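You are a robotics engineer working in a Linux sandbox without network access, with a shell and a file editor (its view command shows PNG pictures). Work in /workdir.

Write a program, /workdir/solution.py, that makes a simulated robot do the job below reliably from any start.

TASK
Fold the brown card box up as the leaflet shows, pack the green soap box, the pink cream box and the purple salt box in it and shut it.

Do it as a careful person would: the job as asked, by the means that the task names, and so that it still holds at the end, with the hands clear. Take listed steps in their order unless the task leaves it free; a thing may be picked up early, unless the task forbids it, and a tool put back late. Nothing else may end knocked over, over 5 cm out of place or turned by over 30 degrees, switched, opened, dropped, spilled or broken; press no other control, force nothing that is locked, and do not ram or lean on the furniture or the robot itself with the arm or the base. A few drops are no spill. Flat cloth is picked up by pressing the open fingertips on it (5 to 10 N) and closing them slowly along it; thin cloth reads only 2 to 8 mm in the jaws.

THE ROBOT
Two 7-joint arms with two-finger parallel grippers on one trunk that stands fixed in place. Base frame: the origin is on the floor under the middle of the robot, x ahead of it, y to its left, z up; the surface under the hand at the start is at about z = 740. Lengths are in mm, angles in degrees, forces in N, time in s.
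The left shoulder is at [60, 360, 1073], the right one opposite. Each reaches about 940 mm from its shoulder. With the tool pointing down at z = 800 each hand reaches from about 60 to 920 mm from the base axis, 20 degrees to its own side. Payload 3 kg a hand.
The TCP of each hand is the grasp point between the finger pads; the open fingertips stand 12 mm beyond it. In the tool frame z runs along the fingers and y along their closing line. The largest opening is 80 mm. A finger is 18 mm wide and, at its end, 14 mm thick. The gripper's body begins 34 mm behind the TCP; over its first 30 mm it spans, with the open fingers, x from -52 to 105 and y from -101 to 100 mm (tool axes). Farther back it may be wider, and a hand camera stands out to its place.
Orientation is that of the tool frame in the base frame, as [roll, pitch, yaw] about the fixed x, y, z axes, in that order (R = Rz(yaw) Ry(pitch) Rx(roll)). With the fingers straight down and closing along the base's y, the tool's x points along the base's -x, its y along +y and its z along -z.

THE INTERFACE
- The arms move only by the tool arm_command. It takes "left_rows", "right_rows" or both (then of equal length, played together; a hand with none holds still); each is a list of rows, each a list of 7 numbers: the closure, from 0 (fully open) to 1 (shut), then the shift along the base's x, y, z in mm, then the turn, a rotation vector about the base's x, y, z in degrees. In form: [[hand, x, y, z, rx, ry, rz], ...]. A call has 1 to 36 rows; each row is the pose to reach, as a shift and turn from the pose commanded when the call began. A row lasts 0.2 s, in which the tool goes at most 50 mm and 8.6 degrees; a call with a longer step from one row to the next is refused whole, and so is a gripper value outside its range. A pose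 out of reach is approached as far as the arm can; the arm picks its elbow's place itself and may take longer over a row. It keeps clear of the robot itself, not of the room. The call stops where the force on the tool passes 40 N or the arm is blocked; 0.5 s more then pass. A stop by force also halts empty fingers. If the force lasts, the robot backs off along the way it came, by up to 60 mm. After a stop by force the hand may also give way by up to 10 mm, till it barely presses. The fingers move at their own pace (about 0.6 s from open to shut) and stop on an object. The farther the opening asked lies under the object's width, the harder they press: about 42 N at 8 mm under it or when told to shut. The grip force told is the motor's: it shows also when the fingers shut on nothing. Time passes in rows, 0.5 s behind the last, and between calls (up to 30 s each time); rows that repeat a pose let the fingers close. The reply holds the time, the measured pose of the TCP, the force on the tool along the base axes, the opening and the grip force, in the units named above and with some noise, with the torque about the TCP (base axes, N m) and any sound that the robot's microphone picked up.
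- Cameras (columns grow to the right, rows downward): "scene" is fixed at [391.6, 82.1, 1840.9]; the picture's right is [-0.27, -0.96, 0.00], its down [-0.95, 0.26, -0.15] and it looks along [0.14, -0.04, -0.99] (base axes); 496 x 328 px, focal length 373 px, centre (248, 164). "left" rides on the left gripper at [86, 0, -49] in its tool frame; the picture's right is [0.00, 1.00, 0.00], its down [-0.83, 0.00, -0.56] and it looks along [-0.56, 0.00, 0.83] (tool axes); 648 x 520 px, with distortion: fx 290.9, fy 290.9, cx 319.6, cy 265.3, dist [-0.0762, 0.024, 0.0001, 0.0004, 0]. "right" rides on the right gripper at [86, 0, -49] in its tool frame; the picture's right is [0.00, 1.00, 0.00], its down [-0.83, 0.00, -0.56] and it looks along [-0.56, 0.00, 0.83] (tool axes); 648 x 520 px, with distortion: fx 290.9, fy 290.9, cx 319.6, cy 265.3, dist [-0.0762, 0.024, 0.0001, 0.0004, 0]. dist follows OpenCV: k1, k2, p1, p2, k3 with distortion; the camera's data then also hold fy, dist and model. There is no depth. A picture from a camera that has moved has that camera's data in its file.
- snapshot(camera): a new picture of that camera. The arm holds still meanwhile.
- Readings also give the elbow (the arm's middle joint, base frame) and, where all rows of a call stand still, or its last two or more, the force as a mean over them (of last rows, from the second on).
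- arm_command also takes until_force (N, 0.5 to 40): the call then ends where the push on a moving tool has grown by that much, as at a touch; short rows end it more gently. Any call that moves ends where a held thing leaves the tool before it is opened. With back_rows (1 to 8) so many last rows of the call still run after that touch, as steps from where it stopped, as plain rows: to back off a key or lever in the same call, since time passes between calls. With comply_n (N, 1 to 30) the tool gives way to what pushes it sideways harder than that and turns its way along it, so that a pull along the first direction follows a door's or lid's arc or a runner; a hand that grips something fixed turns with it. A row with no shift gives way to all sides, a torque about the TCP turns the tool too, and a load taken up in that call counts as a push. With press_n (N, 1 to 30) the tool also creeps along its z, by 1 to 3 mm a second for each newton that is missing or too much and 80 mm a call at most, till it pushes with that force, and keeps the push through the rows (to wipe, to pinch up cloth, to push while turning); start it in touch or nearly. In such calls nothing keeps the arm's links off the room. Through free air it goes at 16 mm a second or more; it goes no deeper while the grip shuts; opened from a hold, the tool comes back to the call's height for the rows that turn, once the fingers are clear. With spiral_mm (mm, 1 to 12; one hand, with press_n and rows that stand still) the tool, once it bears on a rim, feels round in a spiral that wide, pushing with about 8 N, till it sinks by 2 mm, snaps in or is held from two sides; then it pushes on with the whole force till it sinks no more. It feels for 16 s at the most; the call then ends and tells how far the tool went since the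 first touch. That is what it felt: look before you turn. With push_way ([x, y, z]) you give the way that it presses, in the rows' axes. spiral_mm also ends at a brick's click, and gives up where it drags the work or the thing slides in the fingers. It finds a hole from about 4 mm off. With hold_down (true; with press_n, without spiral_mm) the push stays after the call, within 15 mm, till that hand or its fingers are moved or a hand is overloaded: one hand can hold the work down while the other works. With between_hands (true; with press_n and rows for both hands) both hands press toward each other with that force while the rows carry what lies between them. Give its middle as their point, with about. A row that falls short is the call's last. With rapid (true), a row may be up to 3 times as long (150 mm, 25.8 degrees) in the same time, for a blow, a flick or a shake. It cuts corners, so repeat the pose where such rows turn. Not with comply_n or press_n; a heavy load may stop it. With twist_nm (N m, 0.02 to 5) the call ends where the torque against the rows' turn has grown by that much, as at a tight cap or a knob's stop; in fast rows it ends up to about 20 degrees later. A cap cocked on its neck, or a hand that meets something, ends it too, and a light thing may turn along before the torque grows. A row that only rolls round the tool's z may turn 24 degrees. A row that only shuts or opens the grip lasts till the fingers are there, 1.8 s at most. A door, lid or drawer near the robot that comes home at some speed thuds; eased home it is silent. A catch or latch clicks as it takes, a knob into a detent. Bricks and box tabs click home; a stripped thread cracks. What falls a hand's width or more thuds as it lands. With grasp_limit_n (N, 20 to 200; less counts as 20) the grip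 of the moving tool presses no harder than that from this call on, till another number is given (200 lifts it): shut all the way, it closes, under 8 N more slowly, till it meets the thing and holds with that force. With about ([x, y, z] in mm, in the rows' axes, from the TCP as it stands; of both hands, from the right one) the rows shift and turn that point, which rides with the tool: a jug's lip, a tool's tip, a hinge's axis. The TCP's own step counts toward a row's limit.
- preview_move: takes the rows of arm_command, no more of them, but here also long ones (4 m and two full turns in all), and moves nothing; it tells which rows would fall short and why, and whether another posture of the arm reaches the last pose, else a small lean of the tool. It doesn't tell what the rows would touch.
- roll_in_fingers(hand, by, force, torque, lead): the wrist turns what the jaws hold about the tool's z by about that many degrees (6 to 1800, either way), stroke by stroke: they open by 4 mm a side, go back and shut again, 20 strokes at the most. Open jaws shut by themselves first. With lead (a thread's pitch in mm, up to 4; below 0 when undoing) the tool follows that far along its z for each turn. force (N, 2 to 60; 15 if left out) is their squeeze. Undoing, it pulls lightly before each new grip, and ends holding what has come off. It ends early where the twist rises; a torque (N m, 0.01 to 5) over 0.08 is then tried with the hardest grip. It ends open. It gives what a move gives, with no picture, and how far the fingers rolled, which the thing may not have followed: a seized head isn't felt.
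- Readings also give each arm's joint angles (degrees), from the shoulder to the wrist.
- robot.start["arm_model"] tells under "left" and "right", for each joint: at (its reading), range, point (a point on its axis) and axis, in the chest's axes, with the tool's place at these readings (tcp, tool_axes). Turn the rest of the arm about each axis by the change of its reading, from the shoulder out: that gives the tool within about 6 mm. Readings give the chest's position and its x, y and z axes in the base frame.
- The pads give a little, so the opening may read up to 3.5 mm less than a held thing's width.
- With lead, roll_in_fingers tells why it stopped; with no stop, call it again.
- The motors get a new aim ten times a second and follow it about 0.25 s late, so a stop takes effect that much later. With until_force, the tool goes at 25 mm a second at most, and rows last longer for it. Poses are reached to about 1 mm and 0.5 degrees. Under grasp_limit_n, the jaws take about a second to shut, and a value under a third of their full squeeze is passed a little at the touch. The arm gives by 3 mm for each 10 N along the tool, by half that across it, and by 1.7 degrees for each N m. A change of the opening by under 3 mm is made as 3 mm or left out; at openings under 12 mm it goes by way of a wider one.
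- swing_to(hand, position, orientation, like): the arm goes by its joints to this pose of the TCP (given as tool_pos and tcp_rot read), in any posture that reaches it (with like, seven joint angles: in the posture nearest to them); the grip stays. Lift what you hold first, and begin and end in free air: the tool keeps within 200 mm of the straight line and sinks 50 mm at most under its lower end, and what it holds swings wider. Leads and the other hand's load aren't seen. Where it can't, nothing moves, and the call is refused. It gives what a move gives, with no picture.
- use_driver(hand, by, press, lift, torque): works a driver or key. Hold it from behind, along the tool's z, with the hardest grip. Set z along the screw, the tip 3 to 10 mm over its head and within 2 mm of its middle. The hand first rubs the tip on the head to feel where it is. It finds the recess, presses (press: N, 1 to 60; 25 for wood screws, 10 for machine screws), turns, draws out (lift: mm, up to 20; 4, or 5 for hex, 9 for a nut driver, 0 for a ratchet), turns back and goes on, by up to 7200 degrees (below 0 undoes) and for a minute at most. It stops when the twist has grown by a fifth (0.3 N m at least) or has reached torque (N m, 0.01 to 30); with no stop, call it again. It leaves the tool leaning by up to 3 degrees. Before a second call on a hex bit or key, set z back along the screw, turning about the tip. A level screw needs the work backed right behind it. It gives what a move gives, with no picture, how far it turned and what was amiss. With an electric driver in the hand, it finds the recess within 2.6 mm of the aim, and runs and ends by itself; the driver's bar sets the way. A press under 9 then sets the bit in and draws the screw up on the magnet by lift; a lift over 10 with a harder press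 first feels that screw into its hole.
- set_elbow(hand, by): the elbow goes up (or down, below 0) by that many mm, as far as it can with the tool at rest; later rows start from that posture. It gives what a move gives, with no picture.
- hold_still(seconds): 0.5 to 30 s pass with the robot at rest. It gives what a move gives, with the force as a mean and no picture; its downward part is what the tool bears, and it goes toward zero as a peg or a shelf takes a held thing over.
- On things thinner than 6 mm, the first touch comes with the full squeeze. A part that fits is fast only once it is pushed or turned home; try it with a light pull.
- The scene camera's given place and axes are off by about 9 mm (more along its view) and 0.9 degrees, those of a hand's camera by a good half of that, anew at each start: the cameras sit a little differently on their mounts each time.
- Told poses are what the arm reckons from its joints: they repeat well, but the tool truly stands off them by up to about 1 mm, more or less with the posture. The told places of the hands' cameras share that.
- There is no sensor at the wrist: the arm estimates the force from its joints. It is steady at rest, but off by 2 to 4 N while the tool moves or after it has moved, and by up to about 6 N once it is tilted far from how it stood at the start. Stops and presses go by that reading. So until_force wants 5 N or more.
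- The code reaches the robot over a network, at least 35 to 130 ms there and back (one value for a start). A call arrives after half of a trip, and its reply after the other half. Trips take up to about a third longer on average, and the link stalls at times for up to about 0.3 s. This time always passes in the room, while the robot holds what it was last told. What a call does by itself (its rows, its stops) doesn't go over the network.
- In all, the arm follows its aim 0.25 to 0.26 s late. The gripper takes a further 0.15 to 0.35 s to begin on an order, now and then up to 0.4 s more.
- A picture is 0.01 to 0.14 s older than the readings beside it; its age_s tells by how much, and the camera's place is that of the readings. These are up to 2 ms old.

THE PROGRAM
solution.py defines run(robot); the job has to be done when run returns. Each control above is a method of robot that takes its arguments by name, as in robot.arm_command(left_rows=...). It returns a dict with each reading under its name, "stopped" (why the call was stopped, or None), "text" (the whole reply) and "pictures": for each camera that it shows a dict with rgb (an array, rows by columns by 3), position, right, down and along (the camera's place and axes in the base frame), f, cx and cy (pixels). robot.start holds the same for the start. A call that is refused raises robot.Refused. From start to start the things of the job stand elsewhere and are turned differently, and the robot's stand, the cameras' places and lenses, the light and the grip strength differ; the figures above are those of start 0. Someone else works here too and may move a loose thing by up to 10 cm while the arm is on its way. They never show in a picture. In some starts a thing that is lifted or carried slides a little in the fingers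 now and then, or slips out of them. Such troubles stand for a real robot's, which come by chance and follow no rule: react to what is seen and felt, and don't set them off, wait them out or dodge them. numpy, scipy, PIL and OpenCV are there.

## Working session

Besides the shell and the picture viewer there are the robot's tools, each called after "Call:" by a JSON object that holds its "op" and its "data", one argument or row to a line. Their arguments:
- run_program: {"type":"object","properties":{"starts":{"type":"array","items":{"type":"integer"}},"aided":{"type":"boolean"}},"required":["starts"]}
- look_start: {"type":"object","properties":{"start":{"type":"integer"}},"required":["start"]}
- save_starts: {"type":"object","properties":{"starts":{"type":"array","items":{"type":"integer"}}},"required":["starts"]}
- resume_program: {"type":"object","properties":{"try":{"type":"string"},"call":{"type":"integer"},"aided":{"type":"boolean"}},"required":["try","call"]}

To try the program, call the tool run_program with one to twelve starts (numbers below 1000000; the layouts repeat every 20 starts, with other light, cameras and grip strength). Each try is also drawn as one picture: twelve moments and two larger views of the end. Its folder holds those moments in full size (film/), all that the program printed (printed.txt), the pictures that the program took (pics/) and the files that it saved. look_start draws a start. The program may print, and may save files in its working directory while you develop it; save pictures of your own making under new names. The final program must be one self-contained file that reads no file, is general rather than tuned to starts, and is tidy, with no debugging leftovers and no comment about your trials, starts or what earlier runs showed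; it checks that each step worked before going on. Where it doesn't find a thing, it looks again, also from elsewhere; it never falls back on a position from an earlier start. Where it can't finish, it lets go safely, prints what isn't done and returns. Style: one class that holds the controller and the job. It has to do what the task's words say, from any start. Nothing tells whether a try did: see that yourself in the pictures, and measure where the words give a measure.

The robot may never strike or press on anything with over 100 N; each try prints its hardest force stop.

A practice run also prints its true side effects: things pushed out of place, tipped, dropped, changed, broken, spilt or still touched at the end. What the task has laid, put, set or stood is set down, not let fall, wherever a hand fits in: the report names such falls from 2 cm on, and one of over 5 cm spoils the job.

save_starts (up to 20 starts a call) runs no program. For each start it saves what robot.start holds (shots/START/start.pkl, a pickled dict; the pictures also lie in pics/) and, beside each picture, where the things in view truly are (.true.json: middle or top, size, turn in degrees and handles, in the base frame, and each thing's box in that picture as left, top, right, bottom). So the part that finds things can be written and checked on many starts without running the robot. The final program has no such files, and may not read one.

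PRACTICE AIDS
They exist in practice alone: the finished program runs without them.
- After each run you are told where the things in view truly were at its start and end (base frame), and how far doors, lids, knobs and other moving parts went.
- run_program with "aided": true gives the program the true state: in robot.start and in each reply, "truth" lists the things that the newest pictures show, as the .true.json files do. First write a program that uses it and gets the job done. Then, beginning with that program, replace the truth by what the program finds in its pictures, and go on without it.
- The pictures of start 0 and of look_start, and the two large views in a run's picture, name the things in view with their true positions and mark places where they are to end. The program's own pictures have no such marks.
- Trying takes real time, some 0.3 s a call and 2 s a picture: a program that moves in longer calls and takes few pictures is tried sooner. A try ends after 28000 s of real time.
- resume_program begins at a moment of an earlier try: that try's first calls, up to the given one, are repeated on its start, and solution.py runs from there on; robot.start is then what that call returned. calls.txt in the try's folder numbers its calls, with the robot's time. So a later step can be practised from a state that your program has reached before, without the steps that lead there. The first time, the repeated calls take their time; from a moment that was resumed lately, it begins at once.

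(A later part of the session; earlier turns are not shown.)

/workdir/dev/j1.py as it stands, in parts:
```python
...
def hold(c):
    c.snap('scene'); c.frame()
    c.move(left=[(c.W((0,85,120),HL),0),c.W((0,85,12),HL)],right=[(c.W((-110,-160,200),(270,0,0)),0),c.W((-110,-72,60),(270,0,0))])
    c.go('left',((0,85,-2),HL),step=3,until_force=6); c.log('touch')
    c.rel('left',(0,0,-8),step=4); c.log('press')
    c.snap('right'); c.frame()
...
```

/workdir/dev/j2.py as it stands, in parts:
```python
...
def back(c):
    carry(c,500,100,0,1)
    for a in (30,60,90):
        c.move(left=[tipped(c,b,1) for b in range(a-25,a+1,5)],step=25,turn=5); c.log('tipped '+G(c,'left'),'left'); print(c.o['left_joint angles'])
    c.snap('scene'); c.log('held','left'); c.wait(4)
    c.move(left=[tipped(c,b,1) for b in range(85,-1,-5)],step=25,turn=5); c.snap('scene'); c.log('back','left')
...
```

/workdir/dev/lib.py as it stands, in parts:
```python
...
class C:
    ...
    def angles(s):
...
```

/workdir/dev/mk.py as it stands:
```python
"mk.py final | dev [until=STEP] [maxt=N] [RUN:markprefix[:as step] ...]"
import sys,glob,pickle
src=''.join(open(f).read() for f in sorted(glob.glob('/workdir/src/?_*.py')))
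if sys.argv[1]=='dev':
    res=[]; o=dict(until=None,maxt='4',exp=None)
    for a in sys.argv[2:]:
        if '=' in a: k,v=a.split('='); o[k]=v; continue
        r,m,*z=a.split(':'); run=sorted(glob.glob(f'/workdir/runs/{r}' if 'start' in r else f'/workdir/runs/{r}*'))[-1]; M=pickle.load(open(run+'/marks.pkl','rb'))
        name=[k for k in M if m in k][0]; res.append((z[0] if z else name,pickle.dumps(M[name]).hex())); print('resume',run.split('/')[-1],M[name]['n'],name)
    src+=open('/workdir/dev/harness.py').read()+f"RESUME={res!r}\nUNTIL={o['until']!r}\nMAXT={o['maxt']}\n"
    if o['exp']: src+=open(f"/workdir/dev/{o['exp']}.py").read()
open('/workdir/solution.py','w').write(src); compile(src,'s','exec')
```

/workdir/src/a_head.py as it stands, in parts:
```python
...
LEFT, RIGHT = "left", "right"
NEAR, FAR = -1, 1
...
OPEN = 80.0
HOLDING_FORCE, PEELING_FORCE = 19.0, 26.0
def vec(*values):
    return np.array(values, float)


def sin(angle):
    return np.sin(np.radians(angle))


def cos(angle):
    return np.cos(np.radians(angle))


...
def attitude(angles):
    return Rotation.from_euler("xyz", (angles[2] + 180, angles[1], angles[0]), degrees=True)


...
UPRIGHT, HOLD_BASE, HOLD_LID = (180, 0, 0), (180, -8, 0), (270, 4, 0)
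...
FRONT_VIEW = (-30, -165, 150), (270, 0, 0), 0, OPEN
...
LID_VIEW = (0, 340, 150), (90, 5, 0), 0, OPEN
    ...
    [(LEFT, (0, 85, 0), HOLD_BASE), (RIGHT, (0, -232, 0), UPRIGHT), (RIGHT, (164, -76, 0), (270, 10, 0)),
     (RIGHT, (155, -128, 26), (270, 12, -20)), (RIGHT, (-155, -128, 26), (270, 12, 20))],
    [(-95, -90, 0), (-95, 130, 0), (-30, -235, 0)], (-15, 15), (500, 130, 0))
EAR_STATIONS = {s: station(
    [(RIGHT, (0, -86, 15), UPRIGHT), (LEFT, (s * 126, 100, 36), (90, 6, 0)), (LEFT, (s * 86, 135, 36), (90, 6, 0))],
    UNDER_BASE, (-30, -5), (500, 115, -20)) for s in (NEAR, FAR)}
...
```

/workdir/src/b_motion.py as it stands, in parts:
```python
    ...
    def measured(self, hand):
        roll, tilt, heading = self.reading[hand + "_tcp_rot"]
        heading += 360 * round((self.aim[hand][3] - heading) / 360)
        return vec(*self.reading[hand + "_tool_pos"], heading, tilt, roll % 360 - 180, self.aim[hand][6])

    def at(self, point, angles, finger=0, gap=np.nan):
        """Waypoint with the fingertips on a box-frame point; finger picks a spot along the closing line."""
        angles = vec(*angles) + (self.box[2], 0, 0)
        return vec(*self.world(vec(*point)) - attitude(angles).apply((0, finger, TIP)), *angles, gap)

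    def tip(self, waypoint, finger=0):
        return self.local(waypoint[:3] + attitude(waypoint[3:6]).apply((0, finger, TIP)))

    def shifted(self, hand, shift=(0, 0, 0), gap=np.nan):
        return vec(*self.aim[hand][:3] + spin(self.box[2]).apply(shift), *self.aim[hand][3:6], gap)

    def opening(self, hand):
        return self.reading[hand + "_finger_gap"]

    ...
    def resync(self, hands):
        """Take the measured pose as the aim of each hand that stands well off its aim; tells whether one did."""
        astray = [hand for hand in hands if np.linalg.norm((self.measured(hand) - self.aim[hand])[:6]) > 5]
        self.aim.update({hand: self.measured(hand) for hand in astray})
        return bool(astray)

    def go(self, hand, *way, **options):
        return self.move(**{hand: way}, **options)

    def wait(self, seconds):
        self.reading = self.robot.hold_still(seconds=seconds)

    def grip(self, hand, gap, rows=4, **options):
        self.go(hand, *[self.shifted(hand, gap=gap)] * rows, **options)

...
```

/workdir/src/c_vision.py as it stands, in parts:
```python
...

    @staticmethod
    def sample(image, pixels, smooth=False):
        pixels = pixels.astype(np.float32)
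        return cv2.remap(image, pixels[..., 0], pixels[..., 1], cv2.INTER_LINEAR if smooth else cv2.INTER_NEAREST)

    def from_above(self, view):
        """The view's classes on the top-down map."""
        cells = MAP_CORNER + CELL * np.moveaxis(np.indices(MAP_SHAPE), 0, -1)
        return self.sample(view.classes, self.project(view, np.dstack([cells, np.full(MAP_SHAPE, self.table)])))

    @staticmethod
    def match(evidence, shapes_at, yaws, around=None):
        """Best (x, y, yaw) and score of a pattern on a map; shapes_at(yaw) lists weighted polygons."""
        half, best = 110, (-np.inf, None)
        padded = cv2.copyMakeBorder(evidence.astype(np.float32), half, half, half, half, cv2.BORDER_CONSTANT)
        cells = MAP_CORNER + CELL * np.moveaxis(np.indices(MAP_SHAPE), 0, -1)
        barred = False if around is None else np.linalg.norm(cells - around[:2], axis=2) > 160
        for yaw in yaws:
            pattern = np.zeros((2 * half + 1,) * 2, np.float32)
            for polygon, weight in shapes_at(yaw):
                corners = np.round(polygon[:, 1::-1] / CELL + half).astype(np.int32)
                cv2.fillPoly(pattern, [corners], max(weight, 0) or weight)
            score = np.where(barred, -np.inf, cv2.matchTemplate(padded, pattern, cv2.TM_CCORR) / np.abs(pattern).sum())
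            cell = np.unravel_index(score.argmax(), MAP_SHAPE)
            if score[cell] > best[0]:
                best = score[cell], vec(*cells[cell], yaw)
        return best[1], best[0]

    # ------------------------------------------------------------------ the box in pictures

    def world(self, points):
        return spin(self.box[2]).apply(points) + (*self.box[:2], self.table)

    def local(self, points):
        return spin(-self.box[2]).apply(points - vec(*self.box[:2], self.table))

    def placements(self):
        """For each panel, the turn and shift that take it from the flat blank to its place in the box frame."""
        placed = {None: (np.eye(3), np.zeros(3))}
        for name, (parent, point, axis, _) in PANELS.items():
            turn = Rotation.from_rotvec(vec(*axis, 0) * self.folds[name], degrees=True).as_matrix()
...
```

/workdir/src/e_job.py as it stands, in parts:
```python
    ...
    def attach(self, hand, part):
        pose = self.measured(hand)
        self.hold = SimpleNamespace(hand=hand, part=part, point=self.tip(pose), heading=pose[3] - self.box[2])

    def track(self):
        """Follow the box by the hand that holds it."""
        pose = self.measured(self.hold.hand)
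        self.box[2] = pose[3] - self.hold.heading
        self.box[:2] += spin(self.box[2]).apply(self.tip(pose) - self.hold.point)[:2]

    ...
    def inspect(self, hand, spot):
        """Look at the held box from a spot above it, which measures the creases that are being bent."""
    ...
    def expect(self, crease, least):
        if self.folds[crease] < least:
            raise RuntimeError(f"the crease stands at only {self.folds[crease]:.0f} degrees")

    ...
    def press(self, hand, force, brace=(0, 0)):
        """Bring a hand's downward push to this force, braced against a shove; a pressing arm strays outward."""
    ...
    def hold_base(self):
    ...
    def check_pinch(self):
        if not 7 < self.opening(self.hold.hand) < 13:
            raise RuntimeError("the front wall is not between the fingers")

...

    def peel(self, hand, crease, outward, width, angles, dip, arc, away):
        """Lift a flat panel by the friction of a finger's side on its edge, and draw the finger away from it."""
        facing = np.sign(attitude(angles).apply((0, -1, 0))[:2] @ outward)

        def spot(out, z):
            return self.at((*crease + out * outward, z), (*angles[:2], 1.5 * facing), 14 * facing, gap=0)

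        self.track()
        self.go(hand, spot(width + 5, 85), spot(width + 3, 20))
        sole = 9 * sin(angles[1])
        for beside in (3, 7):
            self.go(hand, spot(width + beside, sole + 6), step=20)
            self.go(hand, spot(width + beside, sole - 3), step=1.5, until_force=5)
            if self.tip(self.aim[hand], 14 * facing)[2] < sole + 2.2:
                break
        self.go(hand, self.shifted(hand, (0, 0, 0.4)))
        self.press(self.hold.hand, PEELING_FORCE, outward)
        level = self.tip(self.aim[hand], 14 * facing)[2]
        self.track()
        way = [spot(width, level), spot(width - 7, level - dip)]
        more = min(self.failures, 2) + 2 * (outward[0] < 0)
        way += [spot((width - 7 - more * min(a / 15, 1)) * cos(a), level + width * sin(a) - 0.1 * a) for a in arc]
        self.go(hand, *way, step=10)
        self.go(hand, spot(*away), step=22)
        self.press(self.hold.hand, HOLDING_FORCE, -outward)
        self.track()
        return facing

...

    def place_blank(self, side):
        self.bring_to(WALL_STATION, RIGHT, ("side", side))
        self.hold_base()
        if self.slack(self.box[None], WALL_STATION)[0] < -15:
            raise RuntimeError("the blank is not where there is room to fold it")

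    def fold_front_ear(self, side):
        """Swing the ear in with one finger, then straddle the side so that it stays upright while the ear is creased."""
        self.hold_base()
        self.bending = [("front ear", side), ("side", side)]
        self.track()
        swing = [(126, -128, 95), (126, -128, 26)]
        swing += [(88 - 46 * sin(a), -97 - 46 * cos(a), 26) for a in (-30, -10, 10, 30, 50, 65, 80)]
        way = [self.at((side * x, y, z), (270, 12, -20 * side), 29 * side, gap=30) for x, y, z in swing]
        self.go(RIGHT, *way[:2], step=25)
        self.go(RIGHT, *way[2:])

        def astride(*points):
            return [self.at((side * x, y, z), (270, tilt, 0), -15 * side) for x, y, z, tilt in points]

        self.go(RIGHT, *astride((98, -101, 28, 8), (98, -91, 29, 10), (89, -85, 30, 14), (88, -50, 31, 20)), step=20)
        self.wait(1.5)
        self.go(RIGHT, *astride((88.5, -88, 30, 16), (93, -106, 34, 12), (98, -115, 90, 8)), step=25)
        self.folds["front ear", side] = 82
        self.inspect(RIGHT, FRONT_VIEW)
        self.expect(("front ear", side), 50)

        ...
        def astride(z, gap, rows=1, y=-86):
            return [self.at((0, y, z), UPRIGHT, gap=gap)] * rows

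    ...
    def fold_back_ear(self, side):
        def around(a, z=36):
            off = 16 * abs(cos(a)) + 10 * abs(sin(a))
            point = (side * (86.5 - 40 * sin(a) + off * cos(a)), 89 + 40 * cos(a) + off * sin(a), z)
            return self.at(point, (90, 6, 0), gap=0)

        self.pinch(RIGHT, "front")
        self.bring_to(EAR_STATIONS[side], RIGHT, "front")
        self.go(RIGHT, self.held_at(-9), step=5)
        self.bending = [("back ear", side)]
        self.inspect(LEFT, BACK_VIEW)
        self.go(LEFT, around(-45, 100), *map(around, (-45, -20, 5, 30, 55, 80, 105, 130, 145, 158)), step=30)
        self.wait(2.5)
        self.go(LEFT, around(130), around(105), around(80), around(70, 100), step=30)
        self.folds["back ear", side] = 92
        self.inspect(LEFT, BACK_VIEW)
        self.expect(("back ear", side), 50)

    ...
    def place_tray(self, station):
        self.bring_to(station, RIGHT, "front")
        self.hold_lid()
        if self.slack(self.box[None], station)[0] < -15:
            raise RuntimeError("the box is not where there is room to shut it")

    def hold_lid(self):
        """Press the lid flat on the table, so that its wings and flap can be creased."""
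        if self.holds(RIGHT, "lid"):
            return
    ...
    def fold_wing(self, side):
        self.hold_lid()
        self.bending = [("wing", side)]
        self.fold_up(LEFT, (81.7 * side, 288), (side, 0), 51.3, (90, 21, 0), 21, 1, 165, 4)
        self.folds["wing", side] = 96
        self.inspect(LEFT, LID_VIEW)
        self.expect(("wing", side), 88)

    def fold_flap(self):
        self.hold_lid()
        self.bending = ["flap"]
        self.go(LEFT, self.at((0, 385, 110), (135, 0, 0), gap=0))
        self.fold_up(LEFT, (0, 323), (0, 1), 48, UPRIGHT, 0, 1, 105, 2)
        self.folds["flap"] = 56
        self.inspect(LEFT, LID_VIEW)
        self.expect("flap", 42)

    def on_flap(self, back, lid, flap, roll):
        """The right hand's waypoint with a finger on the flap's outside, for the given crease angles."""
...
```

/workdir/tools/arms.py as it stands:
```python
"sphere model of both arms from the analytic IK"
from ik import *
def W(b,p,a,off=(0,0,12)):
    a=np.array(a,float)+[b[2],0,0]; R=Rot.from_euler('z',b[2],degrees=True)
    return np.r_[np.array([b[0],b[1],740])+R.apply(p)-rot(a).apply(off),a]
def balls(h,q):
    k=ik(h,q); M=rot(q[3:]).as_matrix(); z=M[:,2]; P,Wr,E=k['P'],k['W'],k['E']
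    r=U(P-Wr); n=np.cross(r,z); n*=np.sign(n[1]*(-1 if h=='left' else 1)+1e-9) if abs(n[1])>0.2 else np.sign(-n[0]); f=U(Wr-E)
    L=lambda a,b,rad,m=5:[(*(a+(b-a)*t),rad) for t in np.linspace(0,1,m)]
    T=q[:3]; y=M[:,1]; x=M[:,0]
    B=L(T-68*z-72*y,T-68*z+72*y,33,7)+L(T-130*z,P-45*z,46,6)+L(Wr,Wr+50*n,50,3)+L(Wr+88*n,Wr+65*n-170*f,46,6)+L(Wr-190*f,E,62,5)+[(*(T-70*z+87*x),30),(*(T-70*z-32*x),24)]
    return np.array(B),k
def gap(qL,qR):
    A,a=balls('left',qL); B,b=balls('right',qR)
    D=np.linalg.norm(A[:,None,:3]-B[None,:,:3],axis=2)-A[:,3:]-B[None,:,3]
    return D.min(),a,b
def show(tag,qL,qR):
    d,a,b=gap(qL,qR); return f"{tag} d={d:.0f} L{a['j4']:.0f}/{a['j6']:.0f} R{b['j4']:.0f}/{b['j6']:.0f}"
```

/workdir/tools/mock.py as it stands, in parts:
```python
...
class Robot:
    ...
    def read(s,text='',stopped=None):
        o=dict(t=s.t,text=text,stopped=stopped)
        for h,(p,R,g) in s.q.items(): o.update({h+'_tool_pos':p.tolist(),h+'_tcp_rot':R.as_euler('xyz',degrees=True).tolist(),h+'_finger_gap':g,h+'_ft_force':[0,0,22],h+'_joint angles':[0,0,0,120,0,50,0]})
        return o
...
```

View /workdir/view/a.png

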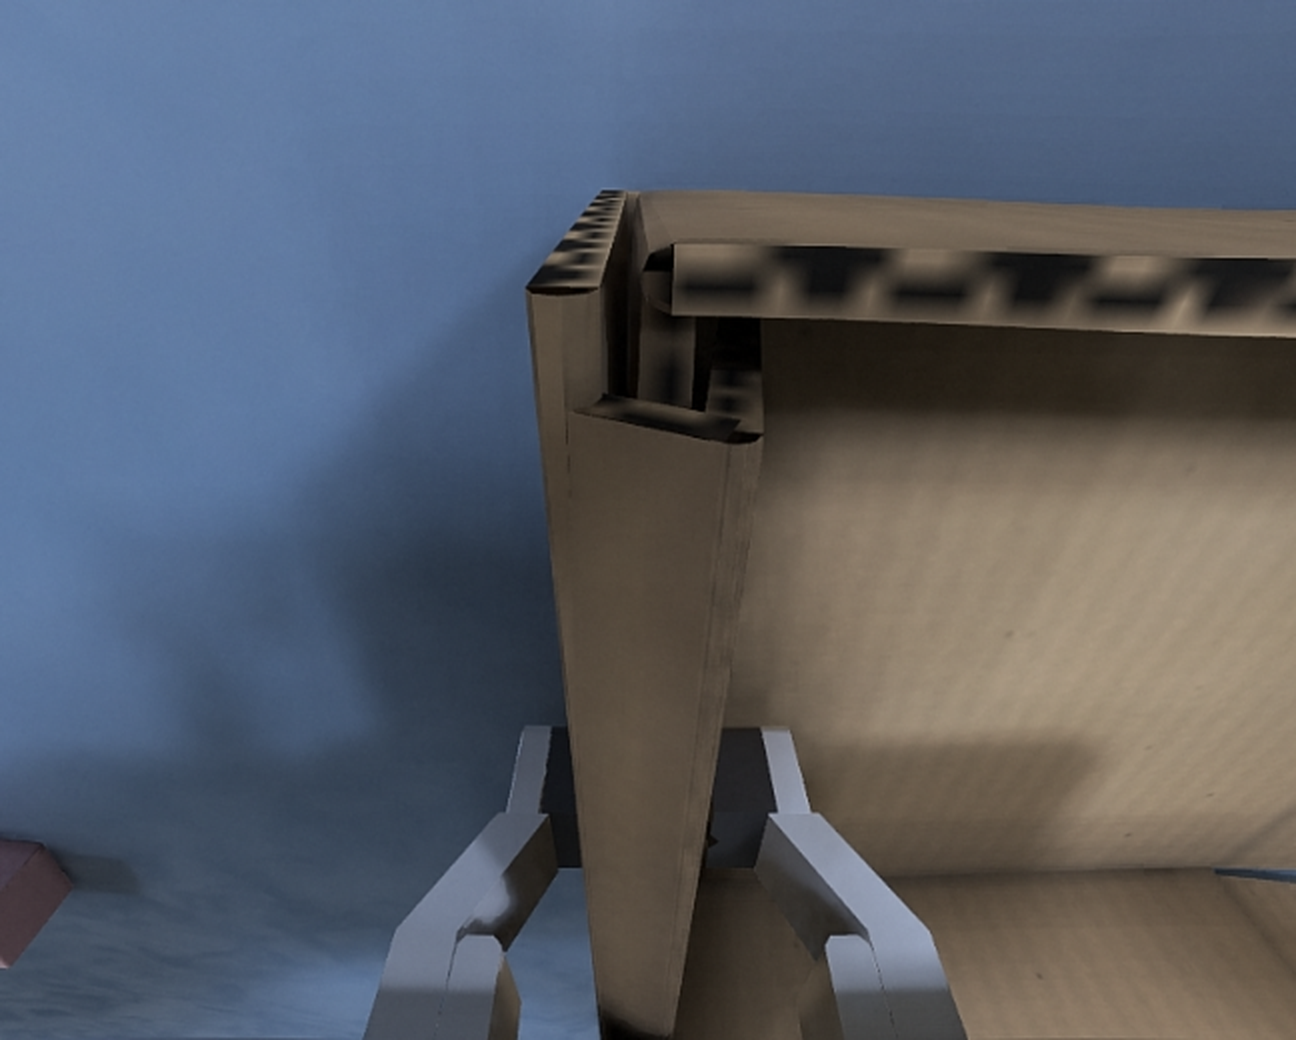

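```bash
cd /workdir
python - <<'E'
p='/workdir/src/e_job.py'; s=open(p).read()
def sub(a,b):
    global s
    assert s.count(a)==1,(s.count(a),a); s=s.replace(a,b)
i=s.index('    def peel('); j=s.index('    def place_blank(')
s=s[:i]+'''    @staticmethod
    def facing(angles, outward):
        """Which way along the closing line lies the finger that faces a panel's edge."""
        return np.sign(attitude(angles).apply((0, -1, 0))[:2] @ outward)

    def peel(self, hand, crease, outward, width, angles, dip, arc, away):
        """Lift a flat panel by the friction of a finger's side on its edge, and draw the finger away from it."""
        facing = self.facing(angles, outward)

        def spot(out, z):
            return self.at((*crease + out * outward, z), (*angles[:2], 1.5 * facing), 14 * facing, gap=0)

        self.track()
        self.go(hand, spot(width + 5, 85), spot(width + 3, 20))
        sole = 9 * sin(angles[1])
        for beside in (3, 7):
            self.go(hand, spot(width + beside, sole + 6), step=20)
            self.go(hand, spot(width + beside, sole - 3), step=1.5, until_force=5)
            if self.tip(self.aim[hand], 14 * facing)[2] < sole + 2.2:
                break
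        self.go(hand, self.shifted(hand, (0, 0, 0.4)))
        self.press(self.hold.hand, PEELING_FORCE, outward)
        level = self.tip(self.aim[hand], 14 * facing)[2]
        self.track()
        way = [spot(width, level), spot(width - 7, level - dip)]
        more = min(self.failures, 2) + 2 * (outward[0] < 0)
        way += [spot((width - 7 - more * min(a / 15, 1)) * cos(a), level + width * sin(a) - 0.1 * a) for a in arc]
        self.go(hand, *way, step=10)
        self.go(hand, spot(*away), step=22)
        self.press(self.hold.hand, HOLDING_FORCE, -outward)
        self.track()

    def fold_up(self, hand, panel, crease, outward, width, angles, tilt, dip, last):
        """Get behind a panel, peeling it up if it lies flat, and bend it to the last angle, from which it springs back."""
        crease, outward, start = vec(*crease), vec(*outward), min(self.folds[panel], 90)
        finger = 14 * self.facing(angles, outward)

        def spot(out, z):
            return self.at((*crease + out * outward, z), (angles[0], tilt, 0), finger, gap=0)

        def behind(a):
            if a <= 90:
                return spot((width - 4.5) * cos(a) + 1.5 * sin(a), width * sin(a) - 11)
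            return spot((width - 10) * cos(a) + 1.5 * sin(a), 1.5 + (width - 10) * sin(a) - 1.5 * cos(a))

        if start < 30:
            self.peel(hand, crease, outward, width, angles, dip, (0.1, 3, 8, 15, 25, 35, 45, 55), (width + 5, 36))
            self.go(hand, spot(width + 5, 4 + 6 * sin(tilt)), spot(width - 5, 5 + 6 * sin(tilt)), step=15)
        else:
            self.go(hand, *[spot(width * cos(start) + 14, z) for z in (95, width * sin(start) - 11)], step=25)
        arc = [a for a in (24, 32, 40, 50, 62, 75, 90, 105, 120, 135) if start - 10 < a < last] + [last]
        self.go(hand, *[behind(a) for a in arc if a <= 120], step=12)
        self.go(hand, *[behind(a) for a in arc if a >= min(last, 135)], step=4)
        for _ in range(2):  # the arm gives way to a stiff crease
            self.wait(1.5)
            short = self.measured(hand)[2] - behind(last)[2] - 1.5
            self.go(hand, self.shifted(hand, (0, 0, -np.clip(0.8 * short, 0, 4))), step=2)
        self.wait(2)
        self.go(hand, *[behind(a) for a in arc[::-1] if a >= 75], spot(width / 2, 50), spot(width / 2, 85), step=25)

    def raise_side(self, side):
        self.bending = [("side", side), ("front ear", side), ("back ear", side)]
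        self.hold_base()
        if self.folds["side", side] < 89:
            self.fold_up(RIGHT, ("side", side), (86.5 * side, -72), (side, 0), 58.5, (270, 8 * (side == NEAR), 0), 10,
                         1 if side == FAR else -0.5, 160 + self.failures)
            self.folds.update({("side", side): 90, ("front ear", side): -30, ("back ear", side): -30})
            self.inspect(RIGHT, FRONT_VIEW)
        if self.folds["side", side] < 30:
            self.folds["front ear", side] = self.folds["back ear", side] = 0
        self.expect(("side", side), 88.5 - self.failures)

'''+s[j:]
sub('''        swing = [(126, -128, 95), (126, -128, 26)]''','''        swing = [(136, -123, 95), (136, -123, 26)]''')
sub('''        self.go(RIGHT, *astride((88.5, -88, 30, 16), (93, -106, 34, 12), (98, -115, 90, 8)), step=25)
''','''        self.go(RIGHT, *astride((88.5, -88, 30, 16), (93, -106, 34, 12), (98, -115, 90, 8)), step=14)
''')
sub('''        self.go(LEFT, around(-45, 100), *map(around, (-45, -20, 5,''','''        self.go(LEFT, around(-55, 100), *map(around, (-55, -35, -15, 5,''')
sub('''        self.hold_lid()
        self.bending = [("wing", side)]
        self.fold_up(LEFT, (81.7 * side, 288), (side, 0), 51.3, (90, 21, 0), 21, 1, 165, 4)
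        self.folds["wing", side] = 96
        self.inspect(LEFT, LID_VIEW)
''','''        self.bending = [("wing", side)]
        self.hold_lid()
        if self.folds["wing", side] < 91:
            self.fold_up(LEFT, ("wing", side), (81.7 * side, 288), (side, 0), 51.3, (90, 21, 0), 21, 1, 165)
            self.folds["wing", side] = 96
            self.inspect(LEFT, LID_VIEW)
''')
sub('''        self.hold_lid()
        self.bending = ["flap"]
        self.go(LEFT, self.at((0, 385, 110), (135, 0, 0), gap=0))
        self.fold_up(LEFT, (0, 323), (0, 1), 48, UPRIGHT, 0, 1, 105, 2)
        self.folds["flap"] = 56
        self.inspect(LEFT, LID_VIEW)
''','''        self.bending = ["flap"]
        self.hold_lid()
        if self.folds["flap"] < 48:
            self.go(LEFT, self.at((0, 385, 110), (135, 0, 0), gap=0))
            self.fold_up(LEFT, "flap", (0, 323), (0, 1), 48, UPRIGHT, 0, 1, 102)
            self.folds["flap"] = 56
            self.inspect(LEFT, LID_VIEW)
''')
open(p,'w').write(s)
p='/workdir/src/a_head.py'; s=open(p).read()
sub("(RIGHT, (155, -128, 26), (270, 12, -20)), (RIGHT, (-155, -128, 26), (270, 12, 20))","(RIGHT, (163, -123, 26), (270, 12, -20)), (RIGHT, (-163, -123, 26), (270, 12, 20))")
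sub("(s * 126, 100, 36)","(s * 128, 98, 36)")
open(p,'w').write(s)
E
grep -n "flap" runs/052_start64/log.txt | cut -c1-200 | head; sed -n 1,200p tools/mock.py | head -70
```

```text
397:--- fold the flap (call 322)
398:323 [494] fold_flap:1043 L 0.7,384.7,110.1 F-0,-1,1 g0.0 R 0.4,162.1,3.5 F-2,-1,20 g76.0 
405:330 [505] peel:753 L 0.1,365.9,37.5 F-4,12,10 g0.0 R 0.4,162.0,3.4 F-1,-5,25 g76.0 flap=49 
406:331 [506] peel:754 L -0.6,389.0,36.8 F-1,-1,0 g0.0 R 0.4,162.0,3.4 F-1,-6,25 g76.0 flap=20 
408:333 [509] fold_up:773 L 0.1,329.2,38.1 F2,3,1 g0.0 R 0.4,162.0,3.5 F-1,-2,19 g76.0 flap=99 
410:335 [514] fold_up:775 L -0.4,360.8,84.7 F-1,-1,0 g0.0 R 0.4,162.1,3.5 F-0,-2,19 g76.0 flap=54 
413:   LOCATE moved 1.2 541.2,-156.2,-3.0 err 0.9,3.5,0.0 flap 56/54 0.2s
423:345 [529] shut_lid:1069 R 0.8,289.7,81.8 F1,1,-3 g80.0 green@509,-130,754,-93,0 pink@545,-198,754,-3,0 flap=64 back=10 
424:346 [532] shut_lid:1069 R 0.3,193.6,200.9 F2,2,-1 g80.0 brown@540,-166,741,-3,0 green@509,-135,754,-93,0 pink@545,-202,754,-3,0 purple@577,-137,754,-3,0 flap=68 lid=5 back=40 
425:347 [536] shut_lid:1069 R 0.2,32.1,234.5 F1,1,0 g80.0 flap=91 lid=12 back=73 beN=88 
"dry run of the whole job with perfect arms and no pictures"
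from vt import *
import arms
class Robot:
    class Refused(Exception): pass
    def __init__(s):
        s.q={LEFT:[vec(590,272,1007),attitude((180,0,0)),80.],RIGHT:[vec(490,-185,1048),attitude((180,0,0)),80.]}; s.t=0; s.n=0; s.start=s.read(); s.worst={}
    def read(s,text='',stopped=None):
        o=dict(t=s.t,text=text,stopped=stopped)
        for h,(p,R,g) in s.q.items(): o.update({h+'_tool_pos':p.tolist(),h+'_tcp_rot':R.as_euler('xyz',degrees=True).tolist(),h+'_finger_gap':g,h+'_ft_force':[0,0,22],h+'_joint angles':[0,0,0,120,0,50,0]})
        return o
    def hold_still(s,seconds): s.t+=seconds; return s.read()
    def arm_command(s,left_rows=None,right_rows=None,**k):
        json.dumps([left_rows,right_rows,k],allow_nan=False); s.n+=1; q0={h:list(v) for h,v in s.q.items()}; rows={h:r for h,r in ((LEFT,left_rows),(RIGHT,right_rows)) if r}
        n={len(r) for r in rows.values()}; assert len(n)==1 and 1<=max(n)<=36; s.t+=0.6
        for i in range(max(n)):
            s.t+=0.2
            for h,r in rows.items():
                p=q0[h][0]+r[i][1:4]; R=Rotation.from_rotvec(r[i][4:],degrees=True)*q0[h][1]
                assert np.linalg.norm(p-s.q[h][0])<=50 and (R*s.q[h][1].inv()).magnitude()<=np.radians(8.6) and 0<=r[i][0]<=1
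                s.q[h]=[p,R,max(80*(1-r[i][0]),s.P.width())]
            if CHECK and i%2==0 or i==max(n)-1:
                Q=[np.r_[p,(e:=R.as_euler('xyz',degrees=True))[2],e[1],e[0]-180] for p,R,g in s.q.values()]
                if CHECK:
                    d,a,b=arms.gap(*Q); w=s.worst.setdefault(s.step,[999,999,0,999]); w[0]=min(w[0],d); w[1]=min(w[1],a['d'],b['d']); w[2]=max(w[2],a['d'],b['d'])
                    if s.P.leaflet is not None: w[3]=min(w[3],*[s.P.clearance(p+R.apply(HAND+(0,0,12)),[]).min() for p,R,g in s.q.values()])
            if 'until_force' in k and s.q[h][0][2]<(757 if 'lid' in s.step or 'side' in s.step and k['until_force']==7 else 753): return s.read('as much as was asked','stopped')
        return s.read('heard: click, click' if 'lock' in s.step else '')
class M(BoxPacker):
    def survey(s):
        s.__dict__.update({k:v for k,v in pickle.loads(pickle.dumps(s.st)).items() if k not in('aim','reading')})
        s.move([vec(480,s.box[1]+200,940,180,0,0,80)],[vec(480,s.box[1]-170,940,180,0,0,80)])
    def width(s):
        for k,c in CARTONS.items():
            if c[0] in s.robot.step: return c[1][1]
        return 9.2
    def locate(s,*c,creases=()): return 0
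    def look(s,c): pass
    def seek(s,k): s.known=s.cartons[k]; s.known.misfit=0; return super().seek(k)
    def find_carton(s,v,k): return s.known
    def attempt(s,name,step): s.robot.step=name; return super().attempt(name,step)
CHECK=len(sys.argv)>1
S=pickle.load(open('/workdir/view/states.pkl','rb'))
for name,st in S.items():
    if CHECK and name.split('start')[1] not in sys.argv[1:]: continue
    r=Robot(); p=M(r); r.P=p; p.st=st; p.run(); print(name,round(r.t),r.n)
    if CHECK: print(' | '.join(f"{k.replace('the ','')[:18]} "+'/'.join(f'{x:.0f}' for x in w) for k,w in r.worst.items() if w[0]<10 or w[1]<240 or w[2]>700 or w[3]<20))
    else: break
```

```bash
cd /workdir; cat > tools/ed.py <<'E'
class F:
    def __init__(s,n): s.p='/workdir/src/'+n+'.py'; s.s=open(s.p).read()
    def sub(s,a,b):
        assert s.s.count(a)==1,(s.s.count(a),a); s.s=s.s.replace(a,b)
    def between(s,a,b,new):
        i=s.s.index(a); j=s.s.index(b,i); s.s=s.s[:i]+new+s.s[j:]
    def save(s): open(s.p,'w').write(s.s)
E
cd tools; python - <<'E'
from ed import F
f=F('e_job')
f.sub('''        self.bending = [("side", side), ("front ear", side), ("back ear", side)]
        self.hold_base()
''','''        self.hold_base()
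        self.bending = [("side", side), ("front ear", side), ("back ear", side)]
''')
f.sub('''        self.bending = [("wing", side)]
        self.hold_lid()
''','''        self.hold_lid()
        self.bending = [("wing", side)]
''')
f.sub('''        self.bending = ["flap"]
        self.hold_lid()
''','''        self.hold_lid()
        self.bending = ["flap"]
''')
f.between('    def roll_front(','    def fold_back_ear(','''    def at_front(self, y, z, lean, finger=0, gap=np.nan):
        """The right hand's waypoint on the middle of the front wall, with the wrist leaning away from the box."""
        return self.at((0, y, z), (180, 0, -lean), finger, gap)

    def roll_front(self):
        """Stand the front wall up and roll the inner wall over the ears."""
        spot = self.at_front

        def rolling(front, curl, out):
            top = vec(-91.5 - 58 * cos(front), 1.5 + 58 * sin(front))
            top += 6.8 * vec(-cos(front + 0.6 * curl), sin(front + 0.6 * curl))
            slope = front + curl
            off = 1.5 + 7 * abs(sin(slope - 145))
            return spot(*top + out * vec(-cos(slope), sin(slope)) - off * vec(sin(slope), cos(slope)), 35, 28)

        self.go(RIGHT, spot(-222, 140, 0, 14, 0), spot(-222, 70, 0, 14), spot(-220, 7, 0, 14), step=30)
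        self.go(RIGHT, spot(-209, 8, 0, 14), spot(-205, 24, 0, 14), spot(-198, 40, 3, 14), spot(-187, 55, 8, 14), step=20)
        self.go(RIGHT, spot(-161, 77, 15, 34, 40), spot(-137, 85, 25, 34), step=10)
        self.go(RIGHT, spot(-115, 78, 30, 34), spot(-97, 69, 30, 34), spot(-92, 69, 30, 34), step=15)
        self.folds["front"] = 55
        self.wait(2)
        self.track()
        self.go(RIGHT, spot(-115, 72, 30, 34), spot(-138, 98, 35, 34, 42), step=15)
        self.go(RIGHT, rolling(66, 12, 41), rolling(73, 22, 41), rolling(78, 35, 40), rolling(78, 50, 39),
                rolling(79, 62, 38), spot(-60, 80, 35, 28), step=12)
        self.go(RIGHT, spot(-59, 66, 35, 28), step=6)

    def tuck_inner_wall(self):
        """Close the fingers round the upright front wall, so that the inner wall swings down behind it."""
        def tucking(curl, out, lean):
            pad = vec(-91.5, 59.5) + 6.8 * vec(sin(0.55 * curl), cos(0.55 * curl))
            pad += out * vec(sin(curl), cos(curl)) + 1.5 * vec(-cos(curl), sin(curl))
            gap = (pad[0] + 93.5) / cos(lean)
            return self.at_front(*pad - gap / 2 * vec(cos(lean), sin(lean)), lean, 0, gap)

        self.track()
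        self.hold = None
        self.go(LEFT, self.at((0, 85, 14), HOLD_BASE), self.at((0, 230, 130), HOLD_BASE))
        self.resync([LEFT])
        self.go(RIGHT, tucking(105, 27, 30), tucking(115, 28, 22), tucking(125, 29, 15), tucking(135, 29, 8),
                tucking(145, 30, 0), tucking(155, 30, 0), tucking(165, 30, 0), *[self.at_front(-88, 29, 0, 0, 6)] * 4, step=8)
        if not 8 < self.opening(RIGHT) < 26:
            raise RuntimeError("the inner wall did not go down")

    def lock_tabs(self):
        """Squeeze the inner wall against the front wall and push its two tabs into their slots with the palm."""
        def astride(z, gap, rows=1, y=-86):
            return [self.at_front(y, z, 0, 0, gap)] * rows

        self.go(RIGHT, *astride(37, 20, 3, y=-83), *astride(37, 30, 3, y=-79), step=8)
        self.go(RIGHT, *astride(16, 30, y=-79), step=8)
        self.go(RIGHT, *astride(16, 0, 6))
        for _ in range(7):
            if self.opening(RIGHT) > 11.5:
                self.go(RIGHT, *astride(16, self.opening(RIGHT) + 1, 3))
                self.go(RIGHT, *astride(16, 0, 4))
        for gap, z in ((7, 8), (10.5, 6), (6, 4), (9.5, 3), (7, 2)):
            if self.clicks < 2:
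                self.go(RIGHT, *astride(17, 15, 2), *astride(17, gap, 5), *astride(z, gap, 2), step=4.5)
                self.go(RIGHT, *astride(z, 15, 3), *astride(3, 15, 2), step=3)
        if self.clicks < 2:
            raise RuntimeError("the tabs did not click home")
        self.go(RIGHT, *astride(17, 15), *astride(17, 0, 4))

    def fold_front(self):
        """Make the double front wall; one that has been rolled before is only pushed upright again."""
        self.hold_base()
        self.bending = ["front", "top"]
        self.track()
        try:
            if self.folds["inner"]:
                self.go(RIGHT, *[self.at_front(y, z, 35, -40, OPEN) for y, z in ((-175, 120), (-175, 35))], step=25)
                self.go(RIGHT, self.at_front(-94, 40, 35, -40), step=10)
            else:
                self.roll_front()
            self.folds.update(front=52, top=36, inner=70)
            self.tuck_inner_wall()
            self.lock_tabs()
        except RuntimeError:
            self.grip(RIGHT, OPEN)
            raise
        self.folds.update({"front": 90, "top": 90, "inner": 90, ("front ear", NEAR): 90, ("front ear", FAR): 90,
                           ("side", NEAR): 90, ("side", FAR): 90})
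        self.attach(RIGHT, "front")
        self.hold.point[1] = -88.2
        self.track()
        self.check_pinch()

''')
f.sub('''        yield "roll the inner wall in", self.roll_front
        yield "lock the tabs", self.lock_tabs
''','''        yield "roll the front wall in and lock it", self.fold_front
''')
f.save()
E
cd ..; python dev/mk.py dev maxt=7; cd tools; python mock.py
```

```text
The box is folded, packed and shut.
045_start0 477 261
```

Call:
{"op": "run_program", "data": {
  "starts": [60,63,77,79,56,68,81,87,89,90,93,94],
  "aided": true
}}

```text
start 60: the program ran to its end; ended at 547 s after 345 calls; force stops 0; side effects: none; picture: runs/056_start60/film.png
truly, at the start (base frame, mm): brown card box middle [687.0, 136.0, 741.0], turned 35.0 degrees; green soap box middle [445.0, -235.0, 751.0], turned -121.0 degrees; brown card box inside top [686.0, 138.0, 743.0], turned 35.0 degrees; pink cream box middle [558.0, -128.0, 751.0], turned -115.0 degrees; purple salt box middle [445.0, -75.0, 751.0], turned 100.0 degrees; brown card box back wall middle [617.0, 235.0, 741.0], turned to -0.0 degrees (shut 90.0, open 0.0); brown card box lid middle [550.0, 329.0, 741.0], turned to 0.0 degrees (shut 90.0, open 0.0); brown card box right lid wing middle [634.0, 393.0, 741.0], turned to 0.0 degrees (shut 90.0, open 0.0); brown card box right back ear middle [713.0, 299.0, 741.0], turned to 0.0 degrees (shut 90.0, open 0.0); brown card box left lid wing middle [463.0, 272.0, 741.0], turned to 0.0 degrees (shut 90.0, open 0.0); brown card box left back ear middle [525.0, 166.0, 741.0], turned to 0.0 degrees (shut 90.0, open 0.0); brown card box lid flap middle [487.0, 420.0, 741.0], turned to 0.0 degrees (shut 90.0, open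 0.0); brown card box right side middle [781.0, 203.0, 741.0], turned to -0.0 degrees (shut 90.0, open 0.0); brown card box left side middle [592.0, 69.0, 741.0], turned to 0.0 degrees (shut 90.0, open 0.0); brown card box left front ear middle [660.0, -27.0, 741.0], turned to -0.0 degrees (shut 90.0, open 0.0); brown card box inner wall middle [793.0, -15.0, 741.0], turned to -0.0 degrees (shut 90.0, open 0.0)
truly, at the end (base frame, mm): brown card box wall top middle [553.0, -234.0, 800.0], turned to 87.1 degrees (shut 90.0, open 0.0); brown card box front wall middle [553.0, -238.0, 771.0], turned to 89.5 degrees (shut 90.0, open 0.0); brown card box inner wall middle [553.0, -230.0, 771.0], turned to 92.2 degrees (shut 90.0, open 0.0); brown card box left side middle [465.0, -147.0, 771.0], turned to 90.0 degrees (shut 90.0, open 0.0); brown card box lid middle [551.0, -139.0, 796.0], turned to 94.2 degrees (shut 90.0, open 0.0)
truly, parts that move: brown card box back wall turns from 90 (shut) to 0 (open) degrees: -0 at the start, -0.3 to 88.6 on the way, 88 at the end; brown card box lid turns from 90 (shut) to 0 (open) degrees: 0 at the start, -2.6 to 94.2 on the way, 94.2 at the end; brown card box right lid wing turns from 90 (shut) to 0 (open) degrees: 0 at the start, 0 to 167.1 on the way, 98.6 at the end; brown card box right back ear turns from 90 (shut) to 0 (open) degrees: 0 at the start, -65.9 to 160.9 on the way, 89.5 at the end; brown card box left lid wing turns from 90 (shut) to 0 (open) degrees: 0 at the start, 0 to 166.8 on the way, 98.8 at the end; brown card box left back ear turns from 90 (shut) to 0 (open) degrees: 0 at the start, -61.9 to 157.5 on the way, 89.5 at the end; brown card box lid flap turns from 90 (shut) to 0 (open) degrees: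 0 at the start, 0 to 99.3 on the way, 85.7 at the end; brown card box right side turns from 90 (shut) to 0 (open) degrees: -0 at the start, -0 to 157.6 on the way, 90.2 at the end
The box is folded, packed and shut.

start 63: the program ran to its end; ended at 557 s after 355 calls; force stops 2, the hardest at 40 N; side effects: none; picture: runs/056_start63/film.png
truly, at the start (base frame, mm): brown card box middle [651.0, 56.0, 741.0], turned 19.0 degrees; green soap box middle [451.0, -79.0, 751.0], turned 140.0 degrees; brown card box inside top [651.0, 58.0, 743.0], turned 19.0 degrees; pink cream box middle [504.0, -362.0, 751.0], turned -73.0 degrees; purple salt box middle [690.0, -346.0, 751.0], turned -32.0 degrees; brown card box back wall middle [612.0, 171.0, 741.0], turned to -0.0 degrees (shut 90.0, open 0.0); brown card box right back ear middle [723.0, 205.0, 741.0], turned to 0.0 degrees (shut 90.0, open 0.0); brown card box left front ear middle [580.0, -92.0, 741.0], turned to -0.0 degrees (shut 90.0, open 0.0); brown card box right side middle [761.0, 94.0, 741.0], turned to -0.0 degrees (shut 90.0, open 0.0); brown card box left back ear middle [504.0, 130.0, 741.0], turned to 0.0 degrees (shut 90.0, open 0.0); brown card box lid middle [575.0, 280.0, 741.0], turned to 0.0 degrees (shut 90.0, open 0.0); brown card box left side middle [542.0, 19.0, 741.0], turned to 0.0 degrees (shut 90.0, open 0.0); brown card box right lid wing middle [673.0, 317.0, 741.0], turned to 0.0 degrees (shut 90.0, open 0.0); brown card box left lid wing middle [475.0, 250.0, 741.0], turned to 0.0 degrees (shut 90.0, open 0.0); brown card box front wall middle [690.0, -58.0, 741.0], turned to -0.0 degrees (shut 90.0, open 0.0); leaflet middle [942.0, 76.0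, 873.0], turned -80.0 degrees
truly, at the end (base frame, mm): brown card box wall top middle [552.0, -235.0, 800.0], turned to 87.5 degrees (shut 90.0, open 0.0); brown card box front wall middle [552.0, -238.0, 771.0], turned to 89.5 degrees (shut 90.0, open 0.0); brown card box inner wall middle [552.0, -231.0, 771.0], turned to 91.8 degrees (shut 90.0, open 0.0); brown card box lid flap middle [551.0, -226.0, 768.0], turned to 85.6 degrees (shut 90.0, open 0.0); brown card box left side middle [464.0, -148.0, 771.0], turned to 90.0 degrees (shut 90.0, open 0.0); brown card box lid middle [550.0, -139.0, 796.0], turned to 94.2 degrees (shut 90.0, open 0.0)
truly, parts that move: brown card box back wall turns from 90 (shut) to 0 (open) degrees: -0 at the start, -0.1 to 88.4 on the way, 88 at the end; brown card box right back ear turns from 90 (shut) to 0 (open) degrees: 0 at the start, -64.3 to 157.8 on the way, 89.5 at the end; brown card box left front ear turns from 90 (shut) to 0 (open) degrees: -0 at the start, -68.1 to 150.5 on the way, 89.6 at the end; brown card box right side turns from 90 (shut) to 0 (open) degrees: -0 at the start, -0 to 157.3 on the way, 90.2 at the end; brown card box left back ear turns from 90 (shut) to 0 (open) degrees: 0 at the start, -68 to 159.6 on the way, 89.5 at the end; brown card box lid turns from 90 (shut) to 0 (open) degrees: 0 at the start, -2.6 to 94.2 on the way, 94.2 at the end; brown card box left side turns from 90 (shut) to 0 (open) degrees: 0 at the start, 0 to 157.9 on the way, 90 at the end; brown card box right lid wing turns from 90 (shut) to 0 (open) degrees: 0 at the start, 0 to 166.9 on the way, 98.9 at the end
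Trouble trying to raise the first side: a move was cut short (stopped in row 10 (left hand): the force on the tool passed its limit at 40 N (the readings are from after the stop); the commanded pose is now the measured one).
Trouble trying to bring the lid within reach: a move was cut short (stopped in row 3 (right hand): the force on the tool passed its limit at 40 N (the readings are from after the stop); the commanded pose is now the measured one).
The box is folded, packed and shut.

start 77: the program ran to its end; ended at 580 s after 367 calls; force stops 1, the hardest at 40 N; side effects: none; picture: runs/056_start77/film.png
truly, at the start (base frame, mm): brown card box middle [439.0, 46.0, 741.0], turned 21.0 degrees; green soap box middle [494.0, -261.0, 751.0], turned 26.0 degrees; brown card box inside top [439.0, 47.0, 743.0], turned 21.0 degrees; pink cream box middle [412.0, -391.0, 751.0], turned -136.0 degrees; purple salt box middle [605.0, -242.0, 751.0], turned -135.0 degrees; brown card box right front ear middle [589.0, -23.0, 741.0], turned to -0.0 degrees (shut 90.0, open 0.0); brown card box right side middle [547.0, 87.0, 741.0], turned to -0.0 degrees (shut 90.0, open 0.0); brown card box front wall middle [483.0, -67.0, 741.0], turned to -0.0 degrees (shut 90.0, open 0.0); leaflet middle [830.0, 179.0, 873.0], turned -96.0 degrees; brown card box wall top middle [494.0, -97.0, 741.0], turned to -0.0 degrees (shut 90.0, open 0.0); brown card box inner wall middle [506.0, -127.0, 741.0], turned to -0.0 degrees (shut 90.0, open 0.0); brown card box right back ear middle [505.0, 197.0, 741.0], turned to 0.0 degrees (shut 90.0, open 0.0); brown card box back wall middle [396.0, 158.0, 741.0], turned to -0.0 degrees (shut 90.0, open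 0.0); brown card box left front ear middle [374.0, -106.0, 741.0], turned to -0.0 degrees (shut 90.0, open 0.0); brown card box left side middle [331.0, 4.0, 741.0], turned to 0.0 degrees (shut 90.0, open 0.0); brown card box right lid wing middle [451.0, 307.0, 741.0], turned to 0.0 degrees (shut 90.0, open 0.0)
truly, at the end (base frame, mm): brown card box wall top middle [512.0, -234.0, 800.0], turned to 86.0 degrees (shut 90.0, open 0.0); brown card box front wall middle [512.0, -237.0, 771.0], turned to 89.5 degrees (shut 90.0, open 0.0); brown card box inner wall middle [512.0, -230.0, 771.0], turned to 93.3 degrees (shut 90.0, open 0.0); brown card box left side middle [417.0, -155.0, 771.0], turned to 90.1 degrees (shut 90.0, open 0.0); brown card box lid middle [502.0, -139.0, 796.0], turned to 94.2 degrees (shut 90.0, open 0.0); brown card box right side middle [589.0, -137.0, 771.0], turned to 89.6 degrees (shut 90.0, open 0.0)
truly, parts that move: brown card box right front ear turns from 90 (shut) to 0 (open) degrees: -0 at the start, -68.2 to 151.1 on the way, 89.6 at the end; brown card box right side turns from 90 (shut) to 0 (open) degrees: -0 at the start, -0 to 157.9 on the way, 89.6 at the end; brown card box front wall turns from 90 (shut) to 0 (open) degrees: -0 at the start, -0 to 90.5 on the way, 89.5 at the end; brown card box wall top turns from 90 (shut) to 0 (open) degrees: -0 at the start, -0 to 96.1 on the way, 86 at the end; brown card box inner wall turns from 90 (shut) to 0 (open) degrees: -0 at the start, -1.6 to 109.1 on the way, 93.3 at the end; brown card box right back ear turns from 90 (shut) to 0 (open) degrees: 0 at the start, -65.9 to 158.9 on the way, 89.5 at the end; brown card box back wall turns from 90 (shut) to 0 (open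) degrees: -0 at the start, -0.1 to 89.5 on the way, 88 at the end; brown card box left front ear turns from 90 (shut) to 0 (open) degrees: -0 at the start, -68.1 to 150.9 on the way, 89.6 at the end
Trouble trying to raise the first side: a move was cut short (stopped in row 10 (left hand): the force on the tool passed its limit at 40 N (the readings are from after the stop); the commanded pose is now the measured one).
The box is folded, packed and shut.

start 79: the program ran to its end; ended at 533 s after 357 calls; force stops 0; side effects: none; picture: runs/056_start79/film.png
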